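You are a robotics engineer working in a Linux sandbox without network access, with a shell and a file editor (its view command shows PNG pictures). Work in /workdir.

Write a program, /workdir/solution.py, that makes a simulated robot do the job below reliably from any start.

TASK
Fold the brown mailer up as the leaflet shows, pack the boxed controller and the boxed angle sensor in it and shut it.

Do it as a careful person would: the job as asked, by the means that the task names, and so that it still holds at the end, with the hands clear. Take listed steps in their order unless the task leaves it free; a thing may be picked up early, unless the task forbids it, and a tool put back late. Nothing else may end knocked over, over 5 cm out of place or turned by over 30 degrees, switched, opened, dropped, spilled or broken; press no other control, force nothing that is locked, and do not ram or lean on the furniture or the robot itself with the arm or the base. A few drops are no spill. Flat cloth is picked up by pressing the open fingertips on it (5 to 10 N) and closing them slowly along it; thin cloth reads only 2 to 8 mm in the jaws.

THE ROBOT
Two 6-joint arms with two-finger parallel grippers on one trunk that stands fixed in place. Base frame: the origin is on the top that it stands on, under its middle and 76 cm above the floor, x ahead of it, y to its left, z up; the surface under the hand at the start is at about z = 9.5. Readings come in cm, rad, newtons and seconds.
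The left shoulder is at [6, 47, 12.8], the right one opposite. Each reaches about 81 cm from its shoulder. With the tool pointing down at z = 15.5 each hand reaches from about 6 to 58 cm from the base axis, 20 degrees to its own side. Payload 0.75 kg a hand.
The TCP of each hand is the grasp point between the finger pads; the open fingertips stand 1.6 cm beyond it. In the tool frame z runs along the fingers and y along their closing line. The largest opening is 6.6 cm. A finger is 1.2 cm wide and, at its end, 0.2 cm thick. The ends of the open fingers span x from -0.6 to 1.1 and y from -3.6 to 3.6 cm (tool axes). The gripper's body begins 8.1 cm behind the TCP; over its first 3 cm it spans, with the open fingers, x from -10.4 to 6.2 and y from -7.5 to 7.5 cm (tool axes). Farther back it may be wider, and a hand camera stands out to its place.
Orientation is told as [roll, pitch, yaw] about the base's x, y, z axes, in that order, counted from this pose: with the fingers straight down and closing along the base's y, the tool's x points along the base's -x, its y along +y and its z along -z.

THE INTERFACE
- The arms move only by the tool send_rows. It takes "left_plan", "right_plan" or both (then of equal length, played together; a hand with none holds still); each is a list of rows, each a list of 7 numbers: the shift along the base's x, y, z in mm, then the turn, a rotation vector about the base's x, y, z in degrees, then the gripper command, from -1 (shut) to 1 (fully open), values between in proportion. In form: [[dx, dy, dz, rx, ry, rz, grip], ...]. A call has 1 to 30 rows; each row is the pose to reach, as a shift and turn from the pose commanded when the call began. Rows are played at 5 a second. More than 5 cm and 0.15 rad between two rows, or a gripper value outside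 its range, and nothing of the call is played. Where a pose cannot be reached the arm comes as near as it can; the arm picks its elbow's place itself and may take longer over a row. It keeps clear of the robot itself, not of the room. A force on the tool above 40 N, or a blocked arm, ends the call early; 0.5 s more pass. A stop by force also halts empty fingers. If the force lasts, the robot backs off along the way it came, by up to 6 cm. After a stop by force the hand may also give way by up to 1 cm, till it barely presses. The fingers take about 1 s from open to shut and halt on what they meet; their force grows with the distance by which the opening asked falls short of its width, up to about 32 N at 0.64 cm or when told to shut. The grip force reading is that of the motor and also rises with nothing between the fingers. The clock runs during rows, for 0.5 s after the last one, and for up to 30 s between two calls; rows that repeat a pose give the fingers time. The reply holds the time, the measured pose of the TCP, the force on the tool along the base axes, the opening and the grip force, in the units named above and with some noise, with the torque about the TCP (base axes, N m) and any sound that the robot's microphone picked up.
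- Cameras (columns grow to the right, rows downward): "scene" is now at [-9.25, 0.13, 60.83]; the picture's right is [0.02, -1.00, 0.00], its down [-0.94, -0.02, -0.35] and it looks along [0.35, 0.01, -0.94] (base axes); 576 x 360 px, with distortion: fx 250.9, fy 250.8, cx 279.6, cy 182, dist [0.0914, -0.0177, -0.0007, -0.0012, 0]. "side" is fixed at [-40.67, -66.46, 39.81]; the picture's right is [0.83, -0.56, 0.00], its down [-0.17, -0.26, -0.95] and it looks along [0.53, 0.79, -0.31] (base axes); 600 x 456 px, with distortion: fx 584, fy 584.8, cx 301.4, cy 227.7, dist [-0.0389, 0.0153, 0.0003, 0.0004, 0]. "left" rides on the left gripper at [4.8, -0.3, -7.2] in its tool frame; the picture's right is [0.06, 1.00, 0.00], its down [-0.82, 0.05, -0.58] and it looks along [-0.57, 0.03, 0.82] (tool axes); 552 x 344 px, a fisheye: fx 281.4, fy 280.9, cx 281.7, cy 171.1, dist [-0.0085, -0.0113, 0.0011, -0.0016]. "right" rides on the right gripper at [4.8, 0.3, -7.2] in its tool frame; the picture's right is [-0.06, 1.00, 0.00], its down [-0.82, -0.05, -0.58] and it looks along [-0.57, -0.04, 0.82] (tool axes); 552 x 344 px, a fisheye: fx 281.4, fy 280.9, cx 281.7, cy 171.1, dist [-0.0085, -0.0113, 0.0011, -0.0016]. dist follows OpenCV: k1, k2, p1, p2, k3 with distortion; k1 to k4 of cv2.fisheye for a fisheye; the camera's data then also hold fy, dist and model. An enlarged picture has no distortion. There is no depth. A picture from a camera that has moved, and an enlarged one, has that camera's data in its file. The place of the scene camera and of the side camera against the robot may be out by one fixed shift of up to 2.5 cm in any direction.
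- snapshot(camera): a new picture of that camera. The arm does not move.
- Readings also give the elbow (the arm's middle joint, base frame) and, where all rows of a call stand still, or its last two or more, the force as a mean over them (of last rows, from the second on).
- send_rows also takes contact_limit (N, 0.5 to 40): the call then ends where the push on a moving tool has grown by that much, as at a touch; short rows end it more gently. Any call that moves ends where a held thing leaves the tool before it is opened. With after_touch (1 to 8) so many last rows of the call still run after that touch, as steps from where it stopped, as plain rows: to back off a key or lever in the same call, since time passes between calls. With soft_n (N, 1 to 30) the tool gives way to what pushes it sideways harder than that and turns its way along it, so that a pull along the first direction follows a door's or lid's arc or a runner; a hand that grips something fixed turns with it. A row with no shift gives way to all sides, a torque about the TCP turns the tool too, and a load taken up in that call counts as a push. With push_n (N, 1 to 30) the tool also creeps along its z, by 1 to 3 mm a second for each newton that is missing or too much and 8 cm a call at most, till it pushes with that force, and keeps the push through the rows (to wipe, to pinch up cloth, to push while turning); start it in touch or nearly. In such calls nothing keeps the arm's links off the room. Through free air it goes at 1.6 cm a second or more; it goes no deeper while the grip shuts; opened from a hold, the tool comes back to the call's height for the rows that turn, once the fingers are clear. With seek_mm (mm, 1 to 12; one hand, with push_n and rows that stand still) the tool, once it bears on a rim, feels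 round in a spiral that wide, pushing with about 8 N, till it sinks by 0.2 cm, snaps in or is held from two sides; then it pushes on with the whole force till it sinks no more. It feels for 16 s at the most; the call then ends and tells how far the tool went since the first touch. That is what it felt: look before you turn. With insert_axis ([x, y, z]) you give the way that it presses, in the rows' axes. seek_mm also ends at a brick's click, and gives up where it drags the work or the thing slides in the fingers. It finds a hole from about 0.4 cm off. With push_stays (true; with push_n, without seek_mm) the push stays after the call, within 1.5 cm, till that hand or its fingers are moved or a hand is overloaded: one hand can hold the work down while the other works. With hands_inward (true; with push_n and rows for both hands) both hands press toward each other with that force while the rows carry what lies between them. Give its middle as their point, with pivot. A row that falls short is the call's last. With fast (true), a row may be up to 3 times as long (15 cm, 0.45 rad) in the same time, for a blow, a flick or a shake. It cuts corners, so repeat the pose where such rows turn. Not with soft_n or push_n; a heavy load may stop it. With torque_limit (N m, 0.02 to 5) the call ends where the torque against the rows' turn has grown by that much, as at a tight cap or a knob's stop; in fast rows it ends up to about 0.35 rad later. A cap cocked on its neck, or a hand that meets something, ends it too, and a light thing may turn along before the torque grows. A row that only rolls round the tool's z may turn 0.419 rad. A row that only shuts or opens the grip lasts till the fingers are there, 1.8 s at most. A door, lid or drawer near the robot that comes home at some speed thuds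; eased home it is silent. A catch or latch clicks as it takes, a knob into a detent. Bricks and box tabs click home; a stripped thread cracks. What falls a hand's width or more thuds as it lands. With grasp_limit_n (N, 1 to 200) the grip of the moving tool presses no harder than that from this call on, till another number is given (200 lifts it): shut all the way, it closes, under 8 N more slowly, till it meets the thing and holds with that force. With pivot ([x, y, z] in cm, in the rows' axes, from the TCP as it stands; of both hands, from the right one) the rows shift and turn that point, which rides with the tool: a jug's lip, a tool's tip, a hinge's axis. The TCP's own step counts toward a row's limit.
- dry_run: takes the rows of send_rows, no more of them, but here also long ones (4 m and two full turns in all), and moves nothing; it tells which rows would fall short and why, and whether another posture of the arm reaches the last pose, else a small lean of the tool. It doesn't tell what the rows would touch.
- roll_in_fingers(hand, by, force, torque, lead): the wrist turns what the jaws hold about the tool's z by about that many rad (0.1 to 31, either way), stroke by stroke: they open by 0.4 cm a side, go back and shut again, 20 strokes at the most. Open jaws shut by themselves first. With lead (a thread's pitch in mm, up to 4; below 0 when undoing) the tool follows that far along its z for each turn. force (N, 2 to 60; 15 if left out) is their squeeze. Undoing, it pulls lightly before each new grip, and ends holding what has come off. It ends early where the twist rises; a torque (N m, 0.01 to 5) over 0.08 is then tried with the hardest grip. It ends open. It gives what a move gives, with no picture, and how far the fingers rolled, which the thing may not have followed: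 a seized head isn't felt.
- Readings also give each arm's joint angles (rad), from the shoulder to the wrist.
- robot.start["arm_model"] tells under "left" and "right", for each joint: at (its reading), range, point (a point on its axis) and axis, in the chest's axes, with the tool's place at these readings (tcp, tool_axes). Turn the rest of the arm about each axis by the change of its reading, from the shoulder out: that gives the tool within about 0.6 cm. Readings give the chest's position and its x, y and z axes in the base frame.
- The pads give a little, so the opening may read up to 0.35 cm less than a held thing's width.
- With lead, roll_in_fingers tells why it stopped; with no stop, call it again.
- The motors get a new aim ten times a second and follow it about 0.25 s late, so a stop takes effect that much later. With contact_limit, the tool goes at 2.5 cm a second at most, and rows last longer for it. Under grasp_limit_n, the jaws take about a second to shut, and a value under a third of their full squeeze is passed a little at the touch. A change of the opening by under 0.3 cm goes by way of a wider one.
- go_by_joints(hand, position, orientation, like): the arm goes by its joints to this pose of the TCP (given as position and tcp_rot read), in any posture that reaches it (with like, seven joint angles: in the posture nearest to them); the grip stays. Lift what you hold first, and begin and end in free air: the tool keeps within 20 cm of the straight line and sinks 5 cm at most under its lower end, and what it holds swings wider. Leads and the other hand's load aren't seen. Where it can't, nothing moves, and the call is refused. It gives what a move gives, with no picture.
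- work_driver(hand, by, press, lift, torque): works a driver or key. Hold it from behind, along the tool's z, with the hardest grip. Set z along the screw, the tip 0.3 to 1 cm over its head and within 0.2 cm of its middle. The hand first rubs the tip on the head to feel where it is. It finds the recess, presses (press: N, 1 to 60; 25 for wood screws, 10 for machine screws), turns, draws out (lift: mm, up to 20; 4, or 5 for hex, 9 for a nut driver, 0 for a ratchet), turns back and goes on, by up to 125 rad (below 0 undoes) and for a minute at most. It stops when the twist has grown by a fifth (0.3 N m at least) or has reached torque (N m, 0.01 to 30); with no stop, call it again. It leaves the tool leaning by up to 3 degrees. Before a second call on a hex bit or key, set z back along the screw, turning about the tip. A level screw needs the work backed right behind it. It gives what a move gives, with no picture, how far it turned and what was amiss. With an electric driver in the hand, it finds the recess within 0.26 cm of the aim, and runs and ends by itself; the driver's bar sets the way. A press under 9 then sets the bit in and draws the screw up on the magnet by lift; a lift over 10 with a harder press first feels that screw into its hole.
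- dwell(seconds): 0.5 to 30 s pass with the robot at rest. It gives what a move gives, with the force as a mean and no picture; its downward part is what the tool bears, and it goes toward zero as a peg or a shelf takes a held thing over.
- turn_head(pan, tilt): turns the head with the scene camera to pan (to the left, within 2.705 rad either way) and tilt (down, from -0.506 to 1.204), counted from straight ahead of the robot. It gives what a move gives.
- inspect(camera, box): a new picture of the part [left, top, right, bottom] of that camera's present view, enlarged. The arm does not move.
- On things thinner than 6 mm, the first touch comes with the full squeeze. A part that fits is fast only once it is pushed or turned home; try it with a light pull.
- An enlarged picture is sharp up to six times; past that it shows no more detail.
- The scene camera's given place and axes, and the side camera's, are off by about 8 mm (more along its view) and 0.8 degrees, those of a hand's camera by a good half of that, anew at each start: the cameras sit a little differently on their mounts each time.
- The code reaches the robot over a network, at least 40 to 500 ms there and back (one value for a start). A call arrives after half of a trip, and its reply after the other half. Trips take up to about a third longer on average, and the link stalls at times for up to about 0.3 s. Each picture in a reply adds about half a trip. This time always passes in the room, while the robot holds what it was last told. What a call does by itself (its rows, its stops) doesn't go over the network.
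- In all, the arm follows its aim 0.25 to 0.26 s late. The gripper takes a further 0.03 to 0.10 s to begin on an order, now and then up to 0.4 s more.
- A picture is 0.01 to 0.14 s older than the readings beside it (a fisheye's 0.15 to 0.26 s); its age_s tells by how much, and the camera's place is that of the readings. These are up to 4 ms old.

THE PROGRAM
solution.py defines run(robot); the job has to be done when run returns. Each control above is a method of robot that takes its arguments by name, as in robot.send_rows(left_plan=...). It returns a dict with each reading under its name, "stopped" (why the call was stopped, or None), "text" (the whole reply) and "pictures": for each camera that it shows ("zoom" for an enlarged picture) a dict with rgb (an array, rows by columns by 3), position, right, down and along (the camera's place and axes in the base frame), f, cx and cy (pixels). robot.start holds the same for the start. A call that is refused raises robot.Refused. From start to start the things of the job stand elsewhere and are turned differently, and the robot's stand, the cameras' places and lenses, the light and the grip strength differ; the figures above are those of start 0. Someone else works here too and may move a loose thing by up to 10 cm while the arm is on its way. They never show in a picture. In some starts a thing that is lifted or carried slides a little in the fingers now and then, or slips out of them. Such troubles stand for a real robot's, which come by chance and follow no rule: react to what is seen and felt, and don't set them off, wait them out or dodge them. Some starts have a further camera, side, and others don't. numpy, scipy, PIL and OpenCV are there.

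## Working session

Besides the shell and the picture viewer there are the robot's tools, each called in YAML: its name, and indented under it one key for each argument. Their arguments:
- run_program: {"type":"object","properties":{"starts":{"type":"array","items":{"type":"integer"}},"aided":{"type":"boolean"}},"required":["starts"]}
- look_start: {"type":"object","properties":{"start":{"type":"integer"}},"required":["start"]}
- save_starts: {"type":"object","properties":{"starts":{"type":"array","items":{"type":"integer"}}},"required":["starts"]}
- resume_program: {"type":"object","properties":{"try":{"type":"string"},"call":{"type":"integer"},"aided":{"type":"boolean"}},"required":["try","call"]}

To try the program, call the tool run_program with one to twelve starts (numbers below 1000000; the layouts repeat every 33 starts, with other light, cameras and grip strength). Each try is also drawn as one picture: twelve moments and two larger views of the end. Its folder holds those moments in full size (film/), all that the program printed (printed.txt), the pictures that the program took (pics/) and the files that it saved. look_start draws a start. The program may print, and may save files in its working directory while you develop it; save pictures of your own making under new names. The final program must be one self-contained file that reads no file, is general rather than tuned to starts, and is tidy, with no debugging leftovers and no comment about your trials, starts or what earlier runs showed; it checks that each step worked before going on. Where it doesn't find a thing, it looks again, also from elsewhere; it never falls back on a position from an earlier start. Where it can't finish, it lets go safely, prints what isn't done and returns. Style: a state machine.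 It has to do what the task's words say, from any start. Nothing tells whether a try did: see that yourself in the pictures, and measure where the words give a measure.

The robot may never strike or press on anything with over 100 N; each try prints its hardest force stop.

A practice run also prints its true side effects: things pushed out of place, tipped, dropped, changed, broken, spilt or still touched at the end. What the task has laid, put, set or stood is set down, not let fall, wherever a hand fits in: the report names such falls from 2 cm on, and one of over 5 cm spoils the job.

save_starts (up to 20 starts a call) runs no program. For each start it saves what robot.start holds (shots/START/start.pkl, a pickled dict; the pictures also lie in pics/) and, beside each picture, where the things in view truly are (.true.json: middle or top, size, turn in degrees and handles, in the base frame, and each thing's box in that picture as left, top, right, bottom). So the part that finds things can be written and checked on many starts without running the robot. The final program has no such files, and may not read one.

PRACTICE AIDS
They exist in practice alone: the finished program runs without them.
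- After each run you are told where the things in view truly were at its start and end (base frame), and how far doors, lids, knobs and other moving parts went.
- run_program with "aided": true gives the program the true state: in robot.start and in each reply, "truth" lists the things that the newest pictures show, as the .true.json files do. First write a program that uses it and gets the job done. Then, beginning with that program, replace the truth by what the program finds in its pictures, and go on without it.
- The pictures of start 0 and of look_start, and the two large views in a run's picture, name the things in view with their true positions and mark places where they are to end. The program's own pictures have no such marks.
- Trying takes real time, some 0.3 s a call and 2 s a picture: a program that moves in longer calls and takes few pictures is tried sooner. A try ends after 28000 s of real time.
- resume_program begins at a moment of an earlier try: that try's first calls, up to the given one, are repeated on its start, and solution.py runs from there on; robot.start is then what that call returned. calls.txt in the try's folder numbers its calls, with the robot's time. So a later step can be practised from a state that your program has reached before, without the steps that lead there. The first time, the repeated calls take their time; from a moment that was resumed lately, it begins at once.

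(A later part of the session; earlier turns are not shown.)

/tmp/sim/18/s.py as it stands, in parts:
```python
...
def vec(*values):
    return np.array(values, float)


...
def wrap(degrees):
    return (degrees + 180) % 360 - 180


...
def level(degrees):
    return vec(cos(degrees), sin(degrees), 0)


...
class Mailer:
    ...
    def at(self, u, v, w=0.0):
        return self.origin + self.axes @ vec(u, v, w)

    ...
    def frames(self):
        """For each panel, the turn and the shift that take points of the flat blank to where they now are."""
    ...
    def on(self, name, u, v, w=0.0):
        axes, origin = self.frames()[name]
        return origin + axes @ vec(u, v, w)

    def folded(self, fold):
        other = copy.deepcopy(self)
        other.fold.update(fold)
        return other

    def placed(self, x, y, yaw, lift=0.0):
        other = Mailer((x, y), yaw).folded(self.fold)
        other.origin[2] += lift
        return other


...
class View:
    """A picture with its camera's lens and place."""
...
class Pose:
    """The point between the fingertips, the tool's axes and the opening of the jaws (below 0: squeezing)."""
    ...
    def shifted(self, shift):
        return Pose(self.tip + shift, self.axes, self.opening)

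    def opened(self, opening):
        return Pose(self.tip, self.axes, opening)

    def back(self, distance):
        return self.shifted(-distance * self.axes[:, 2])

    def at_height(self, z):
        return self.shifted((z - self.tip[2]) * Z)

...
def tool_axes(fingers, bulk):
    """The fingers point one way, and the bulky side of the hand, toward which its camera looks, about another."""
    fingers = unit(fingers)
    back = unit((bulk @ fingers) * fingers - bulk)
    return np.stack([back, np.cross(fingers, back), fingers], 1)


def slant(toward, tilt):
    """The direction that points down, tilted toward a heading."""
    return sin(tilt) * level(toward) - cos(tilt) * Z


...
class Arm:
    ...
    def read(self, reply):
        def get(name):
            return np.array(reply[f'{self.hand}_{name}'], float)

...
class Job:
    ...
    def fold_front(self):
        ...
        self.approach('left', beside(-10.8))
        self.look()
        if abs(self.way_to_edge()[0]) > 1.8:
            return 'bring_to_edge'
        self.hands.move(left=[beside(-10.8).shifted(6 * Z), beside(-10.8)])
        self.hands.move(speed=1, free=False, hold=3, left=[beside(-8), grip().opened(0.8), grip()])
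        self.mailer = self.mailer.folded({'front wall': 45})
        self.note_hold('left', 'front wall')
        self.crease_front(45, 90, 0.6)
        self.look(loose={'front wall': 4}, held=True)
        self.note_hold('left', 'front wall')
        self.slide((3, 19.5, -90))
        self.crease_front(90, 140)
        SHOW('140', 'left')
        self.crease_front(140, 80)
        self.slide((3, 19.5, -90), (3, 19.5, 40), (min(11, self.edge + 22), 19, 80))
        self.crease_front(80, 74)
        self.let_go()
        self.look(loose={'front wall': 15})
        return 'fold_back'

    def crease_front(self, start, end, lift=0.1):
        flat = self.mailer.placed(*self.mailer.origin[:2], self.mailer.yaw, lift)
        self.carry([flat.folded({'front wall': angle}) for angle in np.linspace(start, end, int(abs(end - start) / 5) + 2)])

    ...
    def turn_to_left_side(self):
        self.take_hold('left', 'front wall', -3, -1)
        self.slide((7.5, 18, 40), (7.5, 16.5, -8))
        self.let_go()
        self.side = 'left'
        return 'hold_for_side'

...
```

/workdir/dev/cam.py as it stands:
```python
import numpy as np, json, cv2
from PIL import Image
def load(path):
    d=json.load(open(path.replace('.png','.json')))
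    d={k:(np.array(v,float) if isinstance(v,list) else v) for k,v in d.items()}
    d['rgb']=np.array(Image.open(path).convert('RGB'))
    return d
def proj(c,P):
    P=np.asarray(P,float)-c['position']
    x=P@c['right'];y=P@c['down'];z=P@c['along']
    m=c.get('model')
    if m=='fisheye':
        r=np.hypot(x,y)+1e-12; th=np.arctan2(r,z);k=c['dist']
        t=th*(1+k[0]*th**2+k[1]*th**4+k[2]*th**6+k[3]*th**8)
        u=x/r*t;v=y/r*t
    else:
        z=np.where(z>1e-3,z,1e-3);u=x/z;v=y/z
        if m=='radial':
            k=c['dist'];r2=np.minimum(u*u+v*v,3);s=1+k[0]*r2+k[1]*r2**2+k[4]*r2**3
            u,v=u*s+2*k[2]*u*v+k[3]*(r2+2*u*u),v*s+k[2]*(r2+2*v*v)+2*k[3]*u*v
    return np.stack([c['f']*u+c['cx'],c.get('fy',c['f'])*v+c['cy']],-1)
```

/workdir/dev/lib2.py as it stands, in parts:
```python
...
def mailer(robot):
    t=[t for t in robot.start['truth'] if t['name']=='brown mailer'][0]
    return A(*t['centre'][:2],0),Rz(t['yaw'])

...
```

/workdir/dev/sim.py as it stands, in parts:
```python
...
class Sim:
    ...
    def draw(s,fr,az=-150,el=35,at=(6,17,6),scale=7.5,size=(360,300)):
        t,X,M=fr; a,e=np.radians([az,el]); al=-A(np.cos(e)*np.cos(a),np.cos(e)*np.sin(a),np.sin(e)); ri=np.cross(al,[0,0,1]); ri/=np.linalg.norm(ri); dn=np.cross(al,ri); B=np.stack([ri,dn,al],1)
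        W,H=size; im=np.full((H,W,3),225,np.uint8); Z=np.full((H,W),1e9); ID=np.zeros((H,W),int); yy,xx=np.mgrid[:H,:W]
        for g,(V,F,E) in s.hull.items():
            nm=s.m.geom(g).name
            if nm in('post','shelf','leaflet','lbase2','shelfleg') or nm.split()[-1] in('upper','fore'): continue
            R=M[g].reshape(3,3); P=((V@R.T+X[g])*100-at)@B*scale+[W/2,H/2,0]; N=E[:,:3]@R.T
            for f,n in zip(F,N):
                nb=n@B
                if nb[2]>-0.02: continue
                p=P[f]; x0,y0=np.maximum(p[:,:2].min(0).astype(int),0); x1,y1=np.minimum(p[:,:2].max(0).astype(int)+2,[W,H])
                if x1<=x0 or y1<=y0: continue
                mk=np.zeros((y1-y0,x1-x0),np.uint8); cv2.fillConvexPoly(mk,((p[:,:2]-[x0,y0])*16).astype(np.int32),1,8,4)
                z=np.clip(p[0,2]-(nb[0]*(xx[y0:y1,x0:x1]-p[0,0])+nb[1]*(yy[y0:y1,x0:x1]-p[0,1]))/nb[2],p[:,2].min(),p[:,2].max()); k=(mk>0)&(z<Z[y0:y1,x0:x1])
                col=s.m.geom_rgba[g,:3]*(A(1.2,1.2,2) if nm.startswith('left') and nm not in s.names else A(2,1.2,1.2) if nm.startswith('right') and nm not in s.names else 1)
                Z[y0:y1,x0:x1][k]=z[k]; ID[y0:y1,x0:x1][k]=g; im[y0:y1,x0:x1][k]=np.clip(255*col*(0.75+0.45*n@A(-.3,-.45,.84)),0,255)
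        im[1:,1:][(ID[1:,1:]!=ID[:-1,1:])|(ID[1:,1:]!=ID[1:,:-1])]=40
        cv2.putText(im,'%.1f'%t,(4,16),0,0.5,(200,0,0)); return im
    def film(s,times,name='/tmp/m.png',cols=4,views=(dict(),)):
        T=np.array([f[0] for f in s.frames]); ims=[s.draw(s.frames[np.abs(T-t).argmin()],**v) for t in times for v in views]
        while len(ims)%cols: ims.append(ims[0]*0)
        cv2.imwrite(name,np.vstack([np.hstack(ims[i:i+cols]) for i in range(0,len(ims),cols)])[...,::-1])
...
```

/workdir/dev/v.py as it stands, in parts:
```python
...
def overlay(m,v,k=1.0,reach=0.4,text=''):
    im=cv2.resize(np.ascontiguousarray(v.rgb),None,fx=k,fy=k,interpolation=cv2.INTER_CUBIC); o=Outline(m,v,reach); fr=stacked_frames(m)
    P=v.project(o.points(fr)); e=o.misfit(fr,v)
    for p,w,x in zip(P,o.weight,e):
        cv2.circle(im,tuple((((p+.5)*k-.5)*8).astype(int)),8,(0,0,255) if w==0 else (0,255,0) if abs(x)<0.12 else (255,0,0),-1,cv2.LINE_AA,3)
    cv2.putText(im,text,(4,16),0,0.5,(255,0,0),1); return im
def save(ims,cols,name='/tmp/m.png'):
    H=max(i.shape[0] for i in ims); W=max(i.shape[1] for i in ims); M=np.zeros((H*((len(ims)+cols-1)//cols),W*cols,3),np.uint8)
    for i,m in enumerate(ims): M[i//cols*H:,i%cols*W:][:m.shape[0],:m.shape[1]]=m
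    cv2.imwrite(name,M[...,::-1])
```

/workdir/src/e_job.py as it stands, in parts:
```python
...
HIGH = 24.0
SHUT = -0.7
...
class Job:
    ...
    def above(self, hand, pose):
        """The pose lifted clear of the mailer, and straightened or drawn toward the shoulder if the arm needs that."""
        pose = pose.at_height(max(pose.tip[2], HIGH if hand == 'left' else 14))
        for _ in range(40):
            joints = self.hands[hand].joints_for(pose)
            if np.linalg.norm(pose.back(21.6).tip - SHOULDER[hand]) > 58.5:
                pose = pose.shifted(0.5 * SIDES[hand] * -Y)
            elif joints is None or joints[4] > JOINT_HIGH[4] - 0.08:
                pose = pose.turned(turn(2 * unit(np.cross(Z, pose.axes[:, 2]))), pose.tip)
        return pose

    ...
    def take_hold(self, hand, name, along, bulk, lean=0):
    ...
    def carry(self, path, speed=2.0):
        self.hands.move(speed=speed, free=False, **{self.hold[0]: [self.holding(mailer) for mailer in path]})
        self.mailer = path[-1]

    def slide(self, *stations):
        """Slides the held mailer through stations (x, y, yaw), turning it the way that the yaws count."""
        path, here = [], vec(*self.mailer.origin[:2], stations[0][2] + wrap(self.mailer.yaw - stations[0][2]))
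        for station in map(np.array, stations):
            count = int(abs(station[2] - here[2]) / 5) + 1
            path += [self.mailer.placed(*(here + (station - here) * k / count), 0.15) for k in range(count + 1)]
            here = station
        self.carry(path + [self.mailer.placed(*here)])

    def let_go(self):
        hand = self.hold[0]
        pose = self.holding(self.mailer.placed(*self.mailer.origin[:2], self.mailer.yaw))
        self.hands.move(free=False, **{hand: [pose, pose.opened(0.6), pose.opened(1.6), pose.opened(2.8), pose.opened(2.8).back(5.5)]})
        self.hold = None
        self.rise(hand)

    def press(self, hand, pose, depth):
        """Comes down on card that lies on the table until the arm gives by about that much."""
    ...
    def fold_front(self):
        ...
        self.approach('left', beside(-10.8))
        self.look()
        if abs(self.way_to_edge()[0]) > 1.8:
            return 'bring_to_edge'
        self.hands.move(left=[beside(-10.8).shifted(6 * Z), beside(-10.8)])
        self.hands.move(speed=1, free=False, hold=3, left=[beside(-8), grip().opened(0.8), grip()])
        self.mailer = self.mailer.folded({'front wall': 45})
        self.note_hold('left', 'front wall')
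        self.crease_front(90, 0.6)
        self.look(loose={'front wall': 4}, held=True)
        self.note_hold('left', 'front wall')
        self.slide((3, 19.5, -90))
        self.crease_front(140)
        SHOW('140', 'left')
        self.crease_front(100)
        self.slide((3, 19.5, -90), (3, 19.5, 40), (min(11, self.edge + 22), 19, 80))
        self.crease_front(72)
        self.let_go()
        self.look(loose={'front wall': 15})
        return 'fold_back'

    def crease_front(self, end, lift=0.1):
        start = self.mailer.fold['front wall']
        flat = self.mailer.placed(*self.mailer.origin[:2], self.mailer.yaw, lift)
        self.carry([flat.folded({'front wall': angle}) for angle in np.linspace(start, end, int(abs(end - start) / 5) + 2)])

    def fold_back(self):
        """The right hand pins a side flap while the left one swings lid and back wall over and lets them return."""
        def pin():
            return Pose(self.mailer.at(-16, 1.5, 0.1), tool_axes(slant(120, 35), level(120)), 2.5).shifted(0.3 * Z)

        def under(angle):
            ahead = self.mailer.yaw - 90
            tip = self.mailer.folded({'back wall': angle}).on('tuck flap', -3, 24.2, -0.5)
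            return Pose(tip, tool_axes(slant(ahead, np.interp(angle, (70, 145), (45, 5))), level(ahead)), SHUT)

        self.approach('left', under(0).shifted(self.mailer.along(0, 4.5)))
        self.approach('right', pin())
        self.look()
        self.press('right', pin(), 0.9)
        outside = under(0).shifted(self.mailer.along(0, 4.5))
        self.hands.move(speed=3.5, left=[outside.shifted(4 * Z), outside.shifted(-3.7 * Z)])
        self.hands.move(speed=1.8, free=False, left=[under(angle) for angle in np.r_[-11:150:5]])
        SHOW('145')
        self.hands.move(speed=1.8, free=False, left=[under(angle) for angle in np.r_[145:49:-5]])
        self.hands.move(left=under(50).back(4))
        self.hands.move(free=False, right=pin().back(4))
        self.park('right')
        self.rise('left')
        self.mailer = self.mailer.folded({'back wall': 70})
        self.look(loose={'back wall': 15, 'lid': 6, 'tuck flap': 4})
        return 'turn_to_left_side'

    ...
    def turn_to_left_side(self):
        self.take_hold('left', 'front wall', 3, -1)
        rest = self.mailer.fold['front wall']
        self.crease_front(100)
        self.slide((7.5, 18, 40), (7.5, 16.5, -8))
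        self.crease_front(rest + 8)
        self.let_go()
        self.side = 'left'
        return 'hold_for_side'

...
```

```bash
cd /workdir && python3 - <<'E'
s=open('src/e_job.py').read()
s=s.replace("self.crease_front(45, 90, 0.6)","self.crease_front(90, 0.6)")
s=s.replace("self.crease_front(90, 140)","self.crease_front(140)")
s=s.replace("self.crease_front(140, 80)","self.crease_front(100)")
s=s.replace("self.crease_front(80, 74)","self.crease_front(72)")
s=s.replace("""    def crease_front(self, start, end, lift=0.1):
        flat =""","""    def crease_front(self, end, lift=0.1):
        start = self.mailer.fold['front wall']
        flat =""")
s=s.replace("""        self.slide((7.5, 18, 40), (7.5, 16.5, -8))
""","""        rest = self.mailer.fold['front wall']
        self.crease_front(100)
        self.slide((7.5, 18, 40), (7.5, 16.5, -8))
        self.crease_front(rest + 8)
""")
s=s.replace("self.take_hold('left', 'front wall', -3, -1)","self.take_hold('left', 'front wall', 3, -1)")
open('src/e_job.py','w').write(s)
E
python3 dev/sim.py 18 resume=fold_front stop=turn_to_right_side
```

```text
start 18 t 140 peak 18 {'name': 'brown mailer', 'centre': [7.6, 16.3, 0.1], 'yaw': -8.3, 'tilt': 0} {'front wall': 72.1, 'back wall': 72.4} set()
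  near ('post', 'left rail') gap 1.32  t 83.5-83.5
  near ('postclamp', 'right rail') gap -0.00  t 90.0-108.3
  near ('postfoot', 'right finger1') gap 0.52  t 90.2-108.2
49 #36 STATE fold_front
52 #39   look 409 0.99 at [-2.72 19.42  0.1 ] yaw -69.7 err [ 0.08  0.02 -0.  ] -0.0 tilt 0
57 #41   hold l tip [-10.46  19.63   3.04] err [ 0.27 -0.03  0.36] rot [ 0.01 -1.05 -0.29] F [-0.   1.   7.1] w 0.27
60 #43   look 277 0.99 at [-2.18 19.31  0.25] yaw -70.3 err [0.02 0.01 0.15] -0.1 tilt 0 FW 90/89
60 #43   hold l tip [-7.83 20.44  4.77] err [ 0.04 -0.15  0.34] rot [-0.38 -0.12 -0.22] F [-2.2  1.6 18. ] w 0.15
64 #45   140 l tip [ 1.48 22.37  3.27] err [-0.03 -0.08  0.08] rot [0.   0.22 0.27] F [ 5.3 -1.1  3.5] w 0.22
81 #52   look 417 1.00 at [11.39 18.74  0.1 ] yaw 80.4 err [ 0.09  0.04 -0.  ] -0.1 tilt 0 FW 72/72
81 #52 STATE fold_back
89 #57   look 372 0.99 at [11.39 18.74  0.1 ] yaw 80.4 err [0.09 0.04 0.  ] -0.1 tilt 0 FW 72/72
92 #59   press r tip [7.27 3.63 0.41] err [0.02 0.42 0.82] rot [ 0.95  0.8  -0.83] F [ 0.2 -3.8 15.8] w 2.51
103 #62   145 l tip [22.19 13.8  10.45] err [-0.05 -0.06  0.02] rot [-0.11  0.06 -0.02] F [-0.4 -0.5  0.9] w 0.2
103 #62   145 r tip [7.35 3.73 0.43] err [0.1  0.52 0.84] rot [ 1.13  0.78 -1.12] F [ 0.8 -2.3 15.1] w 2.49
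114 #69   look 308 0.97 at [12.25 18.43  0.1 ] yaw 79.0 err [0.05 0.03 0.  ] -0.1 tilt 0 FW 72/72 BW 72/72
114 #69 STATE turn_to_left_side
119 #72   look 308 0.97 at [12.25 18.44  0.1 ] yaw 79.0 err [0.05 0.04 0.  ] -0.1 tilt 0 FW 72/72 BW 72/72
123 #74   hold l tip [18.58 20.28  3.19] err [ 0.02  0.02 -0.01] rot [ 0.03 -0.04 -0.03] F [-7.3  0.6  1.9] w 0.2
134 #79 STATE hold_for_side
140 #84   look 177 0.51 at [ 7.46 15.85  0.1 ] yaw -9.3 err [-0.14 -0.45  0.  ] -1.0 tilt 0 FW 80/72 BW 70/72
140 #86   look 182 0.52 at [ 7.46 15.87  0.1 ] yaw -9.3 err [-0.14 -0.43  0.  ] -1.0 tilt 0 FW 80/72 BW 70/72
140 #87 EXC Failed: the mailer is not to be made out in the pictures | 1175:run > 1015:hold_for_side > 859:take_hold > 765:look > 741:look
30 s
```

```bash
cd /workdir && cat > dev/lk.py <<'E'
"""lk.py DIR call [call...] [k=scale] [prior] : overlays of saved looks -> /tmp/m.png"""
import sys
exec(open('/workdir/dev/v.py').read())
def thaw(o):
    if isinstance(o,dict) and '__c' in o:
        x=object.__new__(globals()[o['__c']]); x.__dict__.update(thaw(o['d']))
        if o['__c']=='View':
            y=View(dict(position=x.position,right=x.axes[:,0],down=x.axes[:,1],along=x.axes[:,2],f=1,cx=0,cy=0,rgb=x.rgb)); x.layers=y.layers
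        return x
    return {k:thaw(v) for k,v in o.items()} if isinstance(o,dict) else type(o)(thaw(v) for v in o) if isinstance(o,(list,tuple)) else o
def getlook(d,n):
    d=d if d.startswith('/') else '/tmp/sim/'+d if d.isdigit() else '/workdir/runs/'+d
    f=glob.glob(d+'/looks/%03d.pkl'%int(n))+glob.glob(d+'/looks_%03d.pkl'%int(n))+glob.glob(d+'/%03d.pkl'%int(n))
    return thaw(pickle.load(open(f[0],'rb')))
if __name__=='__main__':
    kw=dict(a.split('=') for a in sys.argv[2:] if '=' in a); ims=[]
    for n in [a for a in sys.argv[2:] if a.isdigit()]:
        L=getlook(sys.argv[1],n)
        for v in L['views']:
            k=float(kw.get('w',460))/v.size[0]
            ims.append(cv2.resize(np.ascontiguousarray(v.rgb),None,fx=k,fy=k,interpolation=cv2.INTER_AREA) if 'raw' in sys.argv else overlay(L['prior' if 'prior' in sys.argv else 'found'],v,k,text=n))
    save(ims,min(len(ims),int(kw.get('c',2))))
E
sed -i "s/(min(11, self.edge + 22), 19, 80))/(min(11, self.edge + 22), 21, 80))/; s/self.mailer.at(-16, 1.5, 0.1), tool_axes(slant(120, 35), level(120))/self.mailer.at(-16, 1.5, 0.1), tool_axes(slant(125, 35), level(125))/" src/e_job.py; python3 dev/lk.py 18 84 72; ls runs/031_start18 runs/031_start18/looks | head -30
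```

```text
runs/031_start18:
calls.txt
film
film.png
log.txt
looks
pics
printed.txt
solution.py
state.pkl

runs/031_start18/looks:
026.pkl
030.pkl
036.pkl
039.pkl
045.pkl
048.pkl
052.pkl
061.pkl
066.pkl
078.pkl
```

View /tmp/m.png

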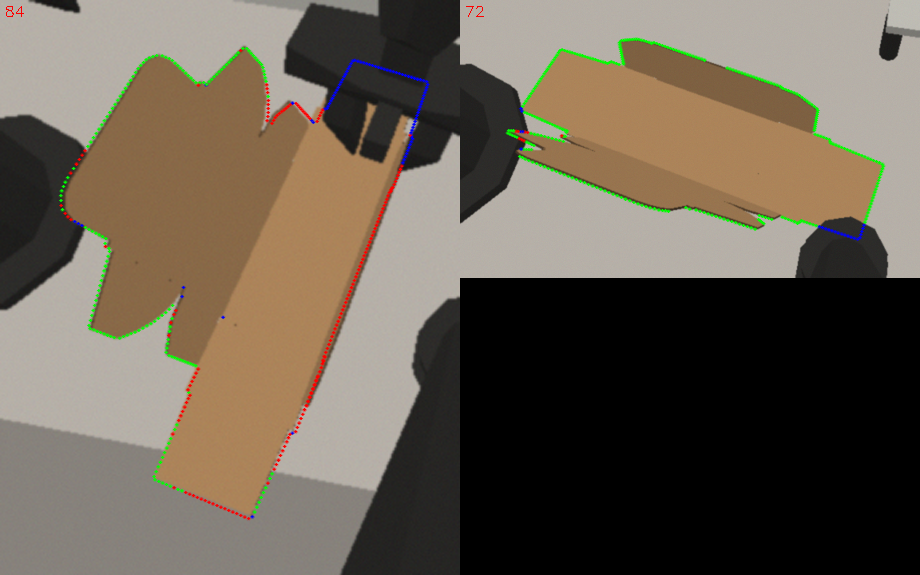

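```bash
cd /workdir && python3 - <<'E'
s=open('src/e_job.py').read()
s=s.replace("self.crease_front(rest + 8)","self.crease_front(rest)")
open('src/e_job.py','w').write(s)
E
python3 dev/sim.py 18 resume=fold_front stop=turn_to_right_side | grep -v "^\(4\|5\|6\|8\|9\). #\|^1[01]. #"
```

```text
start 18 t 91 peak 32 {'name': 'brown mailer', 'centre': [11.3, 20.7, 0.1], 'yaw': 80.4, 'tilt': 0} {'front wall': 72.1} set()
  near ('postclamp', 'right rail') gap -0.00  t 90.0-91.2
  near ('post', 'right rail') gap 1.29  t 90.0-91.2
16 s
```

```bash
cd /workdir && tail -4 /tmp/sim/18/log.txt; cat > dev/fr.py <<'E'
"""fr.py N t1,t2,.. [az= el= at= scale= az2= el2= c=] : frames of the last replica run -> /tmp/m.png"""
import sys,pickle
sys.path.insert(0,'/workdir/dev')
from sim import *
n=int(sys.argv[1]); s=Sim(n); s.frames=pickle.load(open('/tmp/sim/%d/frames.pkl'%n,'rb'))
kw={k:eval(v) for k,v in (a.split('=') for a in sys.argv[3:])}; c=kw.pop('c',3); v2={k[:-1]:kw.pop(k) for k in list(kw) if k.endswith('2')}
T=eval(sys.argv[2]) if ':' not in sys.argv[2] else np.linspace(*map(float,sys.argv[2].split(':')[:2]),int(sys.argv[2].split(':')[2]))
s.film(np.atleast_1d(T),cols=c,views=(kw,dict(kw,**v2)) if v2 else (kw,))
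E
python3 dev/fr.py 18 90.5 az=-90 el=89 az2=-150 el2=20 at=5,8,5 c=2
```

```text
81 #52   look 410 1.00 at [11.32 20.71  0.1 ] yaw 80.3 err [ 0.02  0.01 -0.  ] -0.1 tilt 0 FW 72/72
81 #52 STATE fold_back
89 #57   look 358 0.98 at [11.33 20.71  0.1 ] yaw 80.4 err [ 0.03  0.01 -0.  ] -0.0 tilt 0 FW 72/72
91 #59 EXC Failed: the move was stopped: force | 1175:run > 986:fold_back > 903:press > 596:move > 615:play
```

View /tmp/m.png

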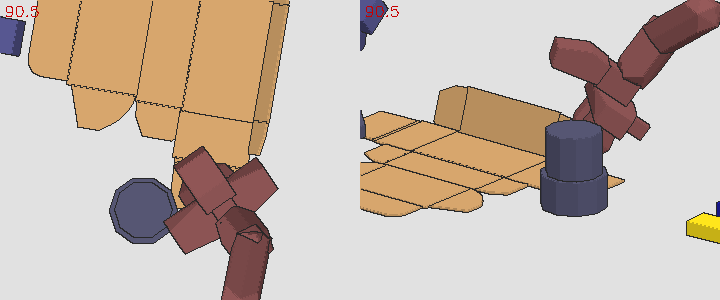

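```bash
cd /workdir && python3 - <<'E'
s=open('src/e_job.py').read()
s=s.replace("(min(11, self.edge + 22), 21, 80))","(min(11, self.edge + 22), 22.5, 90))")
s=s.replace("Pose(self.mailer.at(-16, 1.5, 0.1), tool_axes(slant(125, 35), level(125)), 2.5).shifted(0.3 * Z)","Pose(self.mailer.at(-15.5, 1.5, 0.2), tool_axes(slant(130, 30), level(40)), SHUT)")
s=s.replace("on('tuck flap', -3, 24.2, -0.5)","on('tuck flap', -4, 24, -0.5)")
s=s.replace("self.press('right', pin(), 0.9)","self.press('right', pin(), 0.8)")
open('src/e_job.py','w').write(s)
E
(python3 dev/sim.py 15 stop=turn_to_right_side > /tmp/o15 &  python3 dev/sim.py 18 resume=fold_front stop=turn_to_right_side > /tmp/o18; wait); sleep 1; grep -v "^\(4\|5\|6\|8\). #" /tmp/o18; head -20 /tmp/o15; tail -3 /tmp/o15
```

```text
start 18 t 67 peak 18 {'name': 'brown mailer', 'centre': [3.3, 19.3, 0.1], 'yaw': -90.2, 'tilt': 0} {'front wall': 97.9} set()
9 s
start 15 t 67 peak 24 {'name': 'brown mailer', 'centre': [3.1, 19.4, 0.1], 'yaw': -90.0, 'tilt': 0} {'front wall': 98.3} set()
0 #0 STATE wake
6 #5 STATE survey
36 #26   look 383 0.96 at [ 5.58 24.46  0.1 ] yaw -67.0 err [-0.12  0.06 -0.  ] 0.0 tilt 0
36 #27 STATE bring_to_edge
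39 #30   look 364 0.96 at [ 5.58 24.46  0.1 ] yaw -67.0 err [-0.12  0.06 -0.  ] 0.0 tilt 0
43 #32   press l tip [ 8.81 25.8   0.17] err [ 0.01 -0.02  0.22] rot [ 0.05 -0.   -0.  ] F [-0.7  4.9 23.8] w -0.01
46 #33   dragged l tip [-3.67 20.71  0.17] err [ 0.81 -0.23  0.22] rot [-0.27 -1.33 -0.75] F [ 5.7  1.9 13.3] w 0.04
49 #36   look 320 0.99 at [-6.4  19.56  0.1 ] yaw -67.7 err [-0.1   0.06 -0.  ] 0.1 tilt 0
49 #36 STATE bring_to_edge
49 #36 STATE fold_front
52 #39   look 401 0.99 at [-6.4  19.57  0.1 ] yaw -67.7 err [-0.1   0.07 -0.  ] 0.1 tilt 0
57 #41   hold l tip [-14.15  19.51   3.05] err [ 0.26 -0.01  0.37] rot [ 0.01 -1.01 -0.24] F [0.5 0.9 6.5] w 0.27
60 #43   look 267 0.99 at [-5.84 19.6   0.35] yaw -67.8 err [-0.14  0.    0.25] 0.0 tilt 0 FW 90/89
60 #43   hold l tip [-11.49  20.49   4.73] err [ 0.09 -0.07  0.29] rot [-0.2  -0.22 -0.18] F [ 0.4  1.8 15.1] w 0.16
64 #45   140 l tip [ 1.33 22.34  3.19] err [-0.05 -0.12  0.13] rot [-0.08  0.31  0.32] F [ 4.8 -0.5  2.8] w 0.24000000000000002
67 #46 EXC Failed: the left hand cannot reach [ 9.8 17.8  4.5] | 1175:run > 962:fold_front > 889:slide > 879:carry > 594:move > 547:lead
35 s
64 #45   140 l tip [ 1.33 22.34  3.19] err [-0.05 -0.12  0.13] rot [-0.08  0.31  0.32] F [ 4.8 -0.5  2.8] w 0.24000000000000002
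67 #46 EXC Failed: the left hand cannot reach [ 9.8 17.8  4.5] | 1175:run > 962:fold_front > 889:slide > 879:carry > 594:move > 547:lead
35 s
```

```bash
cd /workdir && python3 - <<'E'
s=open('src/e_job.py').read()
old=s[s.index("    def slide(self"):s.index("    def let_go")]
new='''    def slide(self, *stations):
        """Slides the held mailer through stations (x, y, yaw, fold of the front wall), turning as the yaws count."""
        def lying(station, lift):
            return self.mailer.placed(*station[:3], lift).folded({'front wall': station[3]})

        first = stations[0][2]
        path, here = [], vec(*self.mailer.origin[:2], first + wrap(self.mailer.yaw - first), self.mailer.fold['front wall'])
        for station in stations:
            station = np.r_[station, here[len(station):]]
            count = int(abs(station - here)[2:].max() / 5) + 1
            path += [lying(here + (station - here) * k / count, 0.15) for k in range(count + 1)]
            here = station
        self.carry(path + [lying(here, 0)])

'''
s=s.replace(old,new)
s=s.replace("""        self.slide((3, 19.5, -90))
        self.crease_front(140)
        SHOW('140', 'left')
        self.crease_front(100)
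        self.slide((3, 19.5, -90), (3, 19.5, 40), (min(11, self.edge + 22), 22.5, 90))
        self.crease_front(72)
""","""        self.slide((3, 19.5, -90), (3, 19.5, -90, 140), (3, 19.5, -90, 100), (3, 19.5, 30, 100), (min(11, self.edge + 22), 22.5, 90, 72))
""")
s=s.replace("        self.crease_front(90, 0.6)\n","""        flat = self.mailer.placed(*self.mailer.origin[:2], self.mailer.yaw, 0.6)
        self.carry([flat.folded({'front wall': angle}) for angle in range(45, 91, 5)])
""")
old=s[s.index("    def crease_front("):s.index("    def fold_back")]
s=s.replace(old,'')
s=s.replace("""        rest = self.mailer.fold['front wall']
        self.crease_front(100)
        self.slide((7.5, 18, 40), (7.5, 16.5, -8))
        self.crease_front(rest)
""","""        self.slide((7.5, 18, 40, 95), (7.5, 16.5, -8), (7.5, 16.5, -8, self.mailer.fold['front wall']))
""")
open('src/e_job.py','w').write(s)
E
cat > dev/par.sh <<'E'
#!/bin/bash
# par.sh "18 15" args... : replica runs two at a time -> /tmp/oN
S=$1; shift; echo $S | tr ' ' '\n' | OMP_NUM_THREADS=1 OPENBLAS_NUM_THREADS=1 xargs -P2 -I{} sh -c "python3 /workdir/dev/sim.py {} $* > /tmp/o{} 2>&1"
for n in $S; do grep "^start\|near\|EXC\|Error" /tmp/o$n | cut -c1-330; done
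E
chmod +x dev/par.sh; dev/par.sh "18 15" resume=fold_front stop=turn_to_right_side; sed -n '/STATE turn_to_left/,$p' /tmp/o18
```

```text
start 18 t 141 peak 40 {'name': 'brown mailer', 'centre': [7.5, 16.3, 0.1], 'yaw': -7.9, 'tilt': 0} {'front wall': 71.5, 'back wall': 69.8, 'lid': 4.2, 'left lid wing': -3.8} set()
  near ('left lid wing', 'right rail') gap -0.05  t 95.9-104.0
  near ('post', 'left d405') gap -0.01  t 125.5-141.2
141 #85 EXC Failed: the move was stopped: force | 1168:run > 1032:fold_ears > 842:approach > 630:travel > 596:move > 615:play
start 15 t 141 peak 27 {'name': 'brown mailer', 'centre': [7.9, 16.2, 0.2], 'yaw': -8.4, 'tilt': 1} {'front wall': 71.0, 'back wall': 69.0, 'lid': 4.0, 'left lid wing': -4.2} set()
  near ('post', 'left rail') gap 1.53  t 80.7-80.7
  near ('left lid wing', 'right rail') gap -0.05  t 96.1-104.2
  near ('post', 'left d405') gap -0.01  t 125.6-141.4
  near ('shelf', 'right d405') gap 0.25  t 135.3-141.4
141 #85 EXC Failed: the move was stopped: force | 1168:run > 1032:fold_ears > 842:approach > 630:travel > 596:move > 615:play
109 #66 STATE turn_to_left_side
113 #69   look 319 0.96 at [13.57 22.16  0.1 ] yaw 92.4 err [ 0.07  0.06 -0.  ] -0.1 tilt 0 FW 72/72 BW 70/70 L 3/4
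117 #71   hold l tip [19.29 25.39  3.19] err [-0.01 -0.02  0.01] rot [-0.03  0.03  0.02] F [-0.1 -0.1  0.3] w 0.16
127 #74 STATE hold_for_side
134 #79   look 334 0.95 at [ 7.6  16.33  0.1 ] yaw -8.3 err [ 0.1   0.03 -0.  ] -0.1 tilt 0 FW 72/72 BW 70/70 L 4/4
137 #81   hold r tip [11.19  9.91  3.26] err [-0.02  0.02  0.07] rot [ 0.06  0.07 -0.01] F [-0.3 -2.8 -0.9] w 0.19
138 #82   bear r tip [11.   10.19  3.14] err [-0.19  0.28  0.57] rot [ 0.79  0.59 -0.32] F [0.2 5.6 9.2] w 0.2
138 #83   look 341 0.94 at [ 7.5  16.74  0.1 ] yaw -8.3 err [0.1  0.04 0.  ] 0.0 tilt 0 FW 70/70 BW 70/70 L 4/4
138 #83 STATE fold_ears
141 #85 EXC Failed: the move was stopped: force | 1168:run > 1032:fold_ears > 842:approach > 630:travel > 596:move > 615:play
33 s
```

```bash
cd /workdir && sed -i "s/self.mailer.at(-15.5, 1.5, 0.2), tool_axes(slant(130, 30)/self.mailer.at(-16.5, 1.5, 0.2), tool_axes(slant(130, 38)/" src/e_job.py; sed -i "s/if nm in('post','shelf'/if nm in('shelf'/" dev/sim.py; python3 dev/fr.py 18 125.6,127,141 az=-90 el=89 az2=-175 el2=15 at=3,12,18 scale=4.5 c=4
```

```text
(no output)
```

View /tmp/m.png

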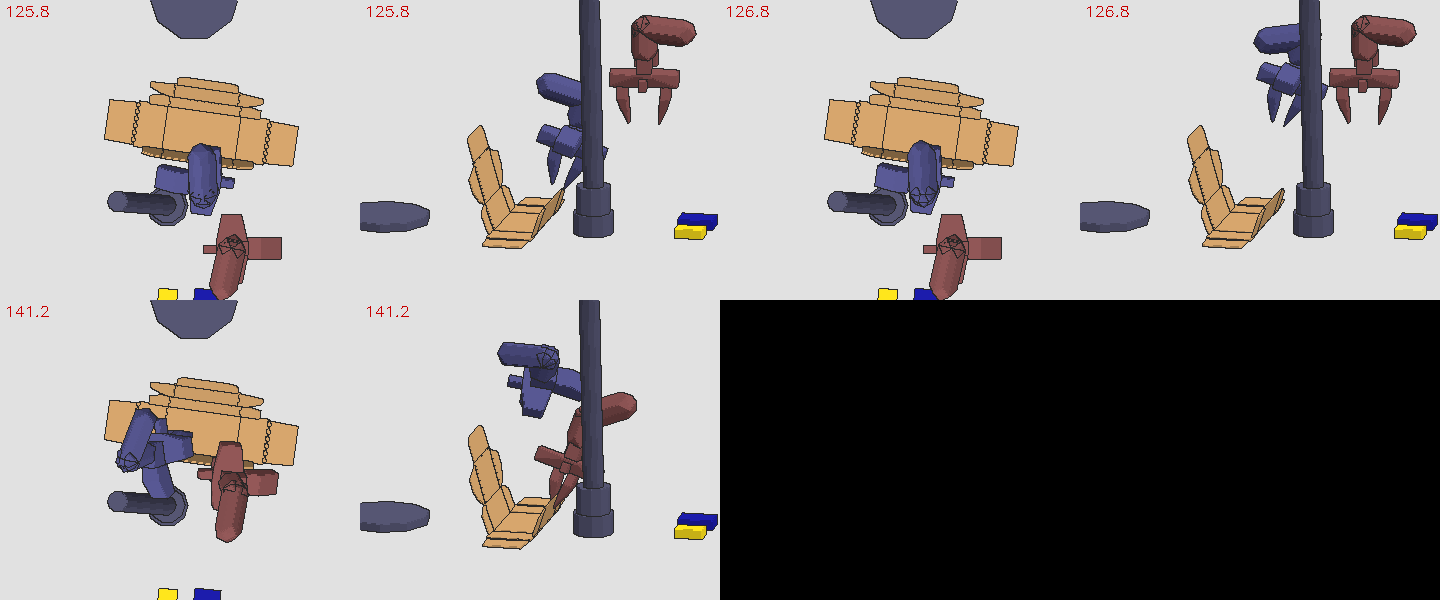

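```bash
cd /workdir && python3 - <<'E'
s=open('src/e_job.py').read()
s=s.replace("""        pose = pose.at_height(max(pose.tip[2], HIGH if hand == 'left' else 14))
""","""        pose = pose.at_height(max(pose.tip[2], HIGH if hand == 'left' else 14))
        if hand == 'left':
            pose = pose.shifted(max(0, 17 - pose.tip[1], 17 - pose.back(12).tip[1]) * Y)
""")
s=s.replace("""(7.5, 16.5, -8), (7.5, 16.5, -8, self.mailer.fold['front wall']))
        self.let_go()
""","""(7.5, 16.3, -8), (7.5, 16.3, -8, 84))
        self.let_go()
        self.mailer = self.mailer.folded({'front wall': rest})
""")
s=s.replace("""        self.take_hold('left', 'front wall', 3, -1)
""","""        self.take_hold('left', 'front wall', 3, -1)
        rest = self.mailer.fold['front wall']
""")
s=s.replace("pose.opened(2.8), pose.opened(2.8).back(5.5)]","pose.opened(3.2), pose.opened(3.2).back(5.5)]")
open('src/e_job.py','w').write(s)
E
dev/par.sh "18 15" resume=fold_back stop=turn_to_right_side; sed -n '/STATE hold_for/,$p' /tmp/o18
```

```text
start 18 t 192 peak 14 {'name': 'brown mailer', 'centre': [11.7, 15.0, 0.1], 'yaw': -6.9, 'tilt': 0} {'front wall': 72.0, 'back wall': 72.4, 'left front ear': 2.6, 'left back ear': 30.7, 'left lid wing': 27.5} set()
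  near ('left lid wing', 'left rail') gap -0.09  t 153.7-160.5
  near ('tuck flap', 'right rail') gap -0.01  t 156.8-157.2
  near ('lid', 'right rail') gap -0.02  t 156.9-157.1
  near ('lid', 'left rail') gap 0.48  t 157.7-158.9
  near ('left lid wing', 'left eye') gap 0.13  t 182.1-191.7
192 #110 EXC Failed: the left hand has not got the left outer wall | 1172:run > 1100:roll_side > 869:note_hold
start 15 t 192 peak 24 {'name': 'brown mailer', 'centre': [11.8, 15.0, 0.1], 'yaw': -9.1, 'tilt': 0} {'front wall': 71.6, 'back wall': 72.1, 'left front ear': 5.4, 'left back ear': 66.8} set()
  near ('post', 'left rail') gap 1.53  t 80.7-80.7
  near ('shelf', 'right d405') gap -0.01  t 87.3-187.1
  near ('left lid wing', 'left rail') gap -0.05  t 153.7-156.5
  near ('shelfleg', 'right d405') gap 1.58  t 160.4-164.1
192 #110 EXC Failed: the left hand has not got the left outer wall | 1172:run > 1100:roll_side > 869:note_hold
128 #74 STATE hold_for_side
134 #79   look 333 0.94 at [ 7.64 16.08  0.1 ] yaw -8.4 err [ 0.04 -0.02 -0.  ] -0.1 tilt 0 FW 72/72 BW 72/72
137 #81   hold r tip [11.2   9.65  3.29] err [-0.03  0.03  0.09] rot [ 0.08  0.09 -0.03] F [-1.3 -2.2 -0.3] w 0.28
138 #82   bear r tip [11.02  9.87  3.13] err [-0.18  0.22  0.54] rot [ 0.64  0.58 -0.3 ] F [-0.1 -1.9  8.1] w 0.2
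138 #83   look 339 0.94 at [ 7.56 16.35  0.11] yaw -8.6 err [ 0.06  0.05 -0.09] -0.0 tilt 0 FW 71/73 BW 71/70
138 #83 STATE fold_ears
148 #87   ear l tip [ 1.9  12.77  3.42] err [ 0.01  0.03 -0.02] rot [0.05 0.03 0.1 ] F [-0. -0.  0.] w 0.0
148 #87   ear r tip [11.13  9.78  2.83] err [-0.07  0.13  0.25] rot [ 0.34  0.27 -0.19] F [-0.8  0.2  1.6] w 0.21000000000000002
152 #90   look 395 0.87 at [ 8.23 15.96  0.11] yaw -9.4 err [ 0.03 -0.04  0.01] 0.0 tilt 0 FW 72/72 BW 72/73 LFE 78/3
158 #92   ear l tip [ 2.88 21.48  3.25] err [-1.06  0.43 -0.2 ] rot [0.34 1.35 0.69] F [-9.9  3.2  0.7] w -0.02
158 #92   ear r tip [13.89  9.49  2.73] err [ 2.69 -0.17  0.15] rot [ 0.15 -1.09 -2.9 ] F [ 9.5 -2.   4.3] w 0.19
162 #95   look 447 0.75 at [ 8.74 15.67  0.1 ] yaw -8.1 err [ 0.04 -0.03  0.  ] -0.0 tilt 0 FW 72/71 BW 73/73 LFE 78/3 LBE 30/31 LLWi 2/28
162 #95 STATE raise_side
174 #100   up l tip [ 3.8  16.38 13.37] err [ 0.01  0.01 -0.03] rot [0.03 0.05 0.03] F [-0. -0. -0.] w 6.6
174 #100   up r tip [12.29  9.36  2.8 ] err [-0.05  0.09  0.22] rot [ 0.24  0.24 -0.19] F [-0.6 -2.3  5.4] w 0.2
176 #103   look 403 0.80 at [10.15 15.42  0.12] yaw -7.6 err [ 0.05  0.02 -0.08] -0.1 tilt 0 FW 71/73 BW 71/70 LFE 78/3 LBE 30/31 LLWi 2/28
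176 #103 STATE roll_side
184 #105   rolled l tip [ 2.57 16.4   3.05] err [ 0.   -0.02  0.06] rot [-0.14  0.05  0.04] F [-0. -0. -0.] w 1.39
184 #105   rolled r tip [12.31  9.34  2.76] err [-0.03  0.07  0.18] rot [ 0.19  0.16 -0.15] F [-0.2 -0.8  0.2] w 0.17
186 #106   squeezed l tip [ 2.3  16.44  2.93] err [ 0.   -0.02  0.06] rot [-0.12  0.04  0.04] F [-0. -0. -0.] w 0.0
186 #106   squeezed r tip [12.3   9.33  2.75] err [-0.04  0.07  0.17] rot [ 0.19  0.14 -0.1 ] F [-0.3 -7.4  2.7] w 0.2
192 #110   hold l tip [ 2.3  16.44  2.93] err [ 0.   -0.02  0.06] rot [-0.12  0.04  0.04] F [-0. -0. -0.] w 0.0
192 #110 EXC Failed: the left hand has not got the left outer wall | 1172:run > 1100:roll_side > 869:note_hold
36 s
```

```bash
cd /workdir && python3 dev/fr.py 18 143,144.2,145.4,147.5,153.5,154.5,155.5,157.5 az=-90 el=89 at=0,16,5 scale=8 c=4
```

```text
(no output)
```

View /tmp/m.png

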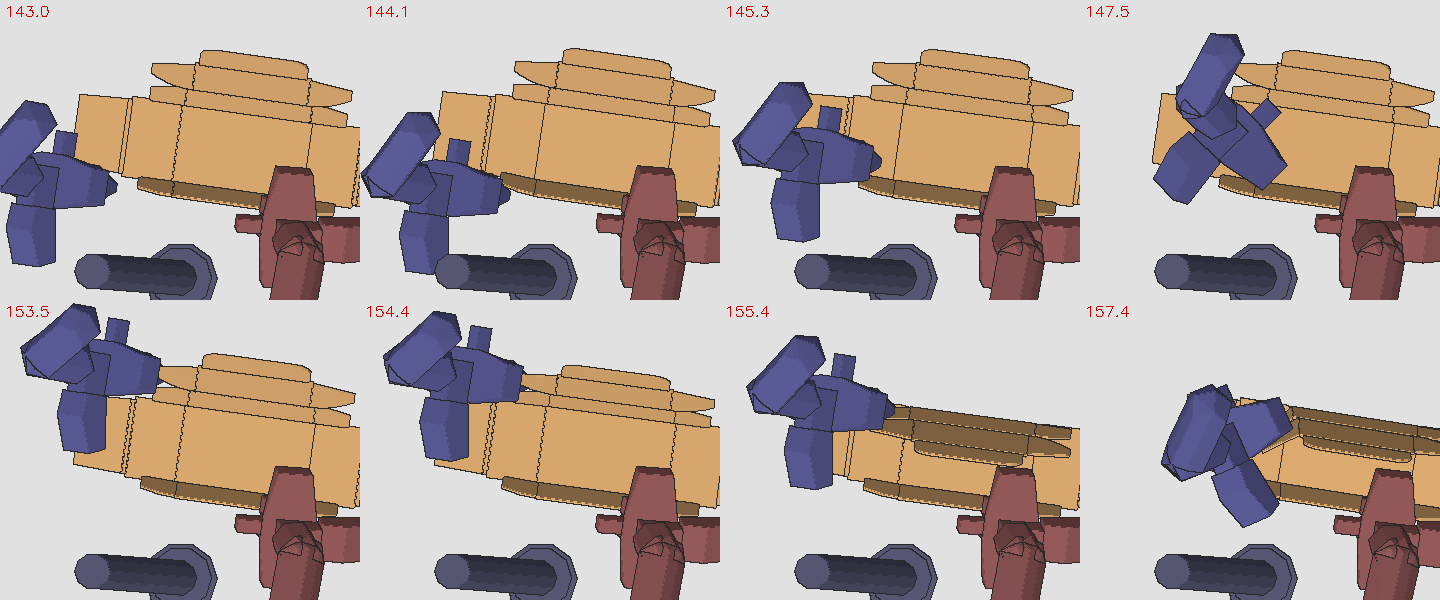

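```bash
cd /workdir && python3 dev/fr.py 18 144.1:145.3:6 az=-110 el=15 at=-3,12,4 scale=16 c=3
```

```text
(no output)
```

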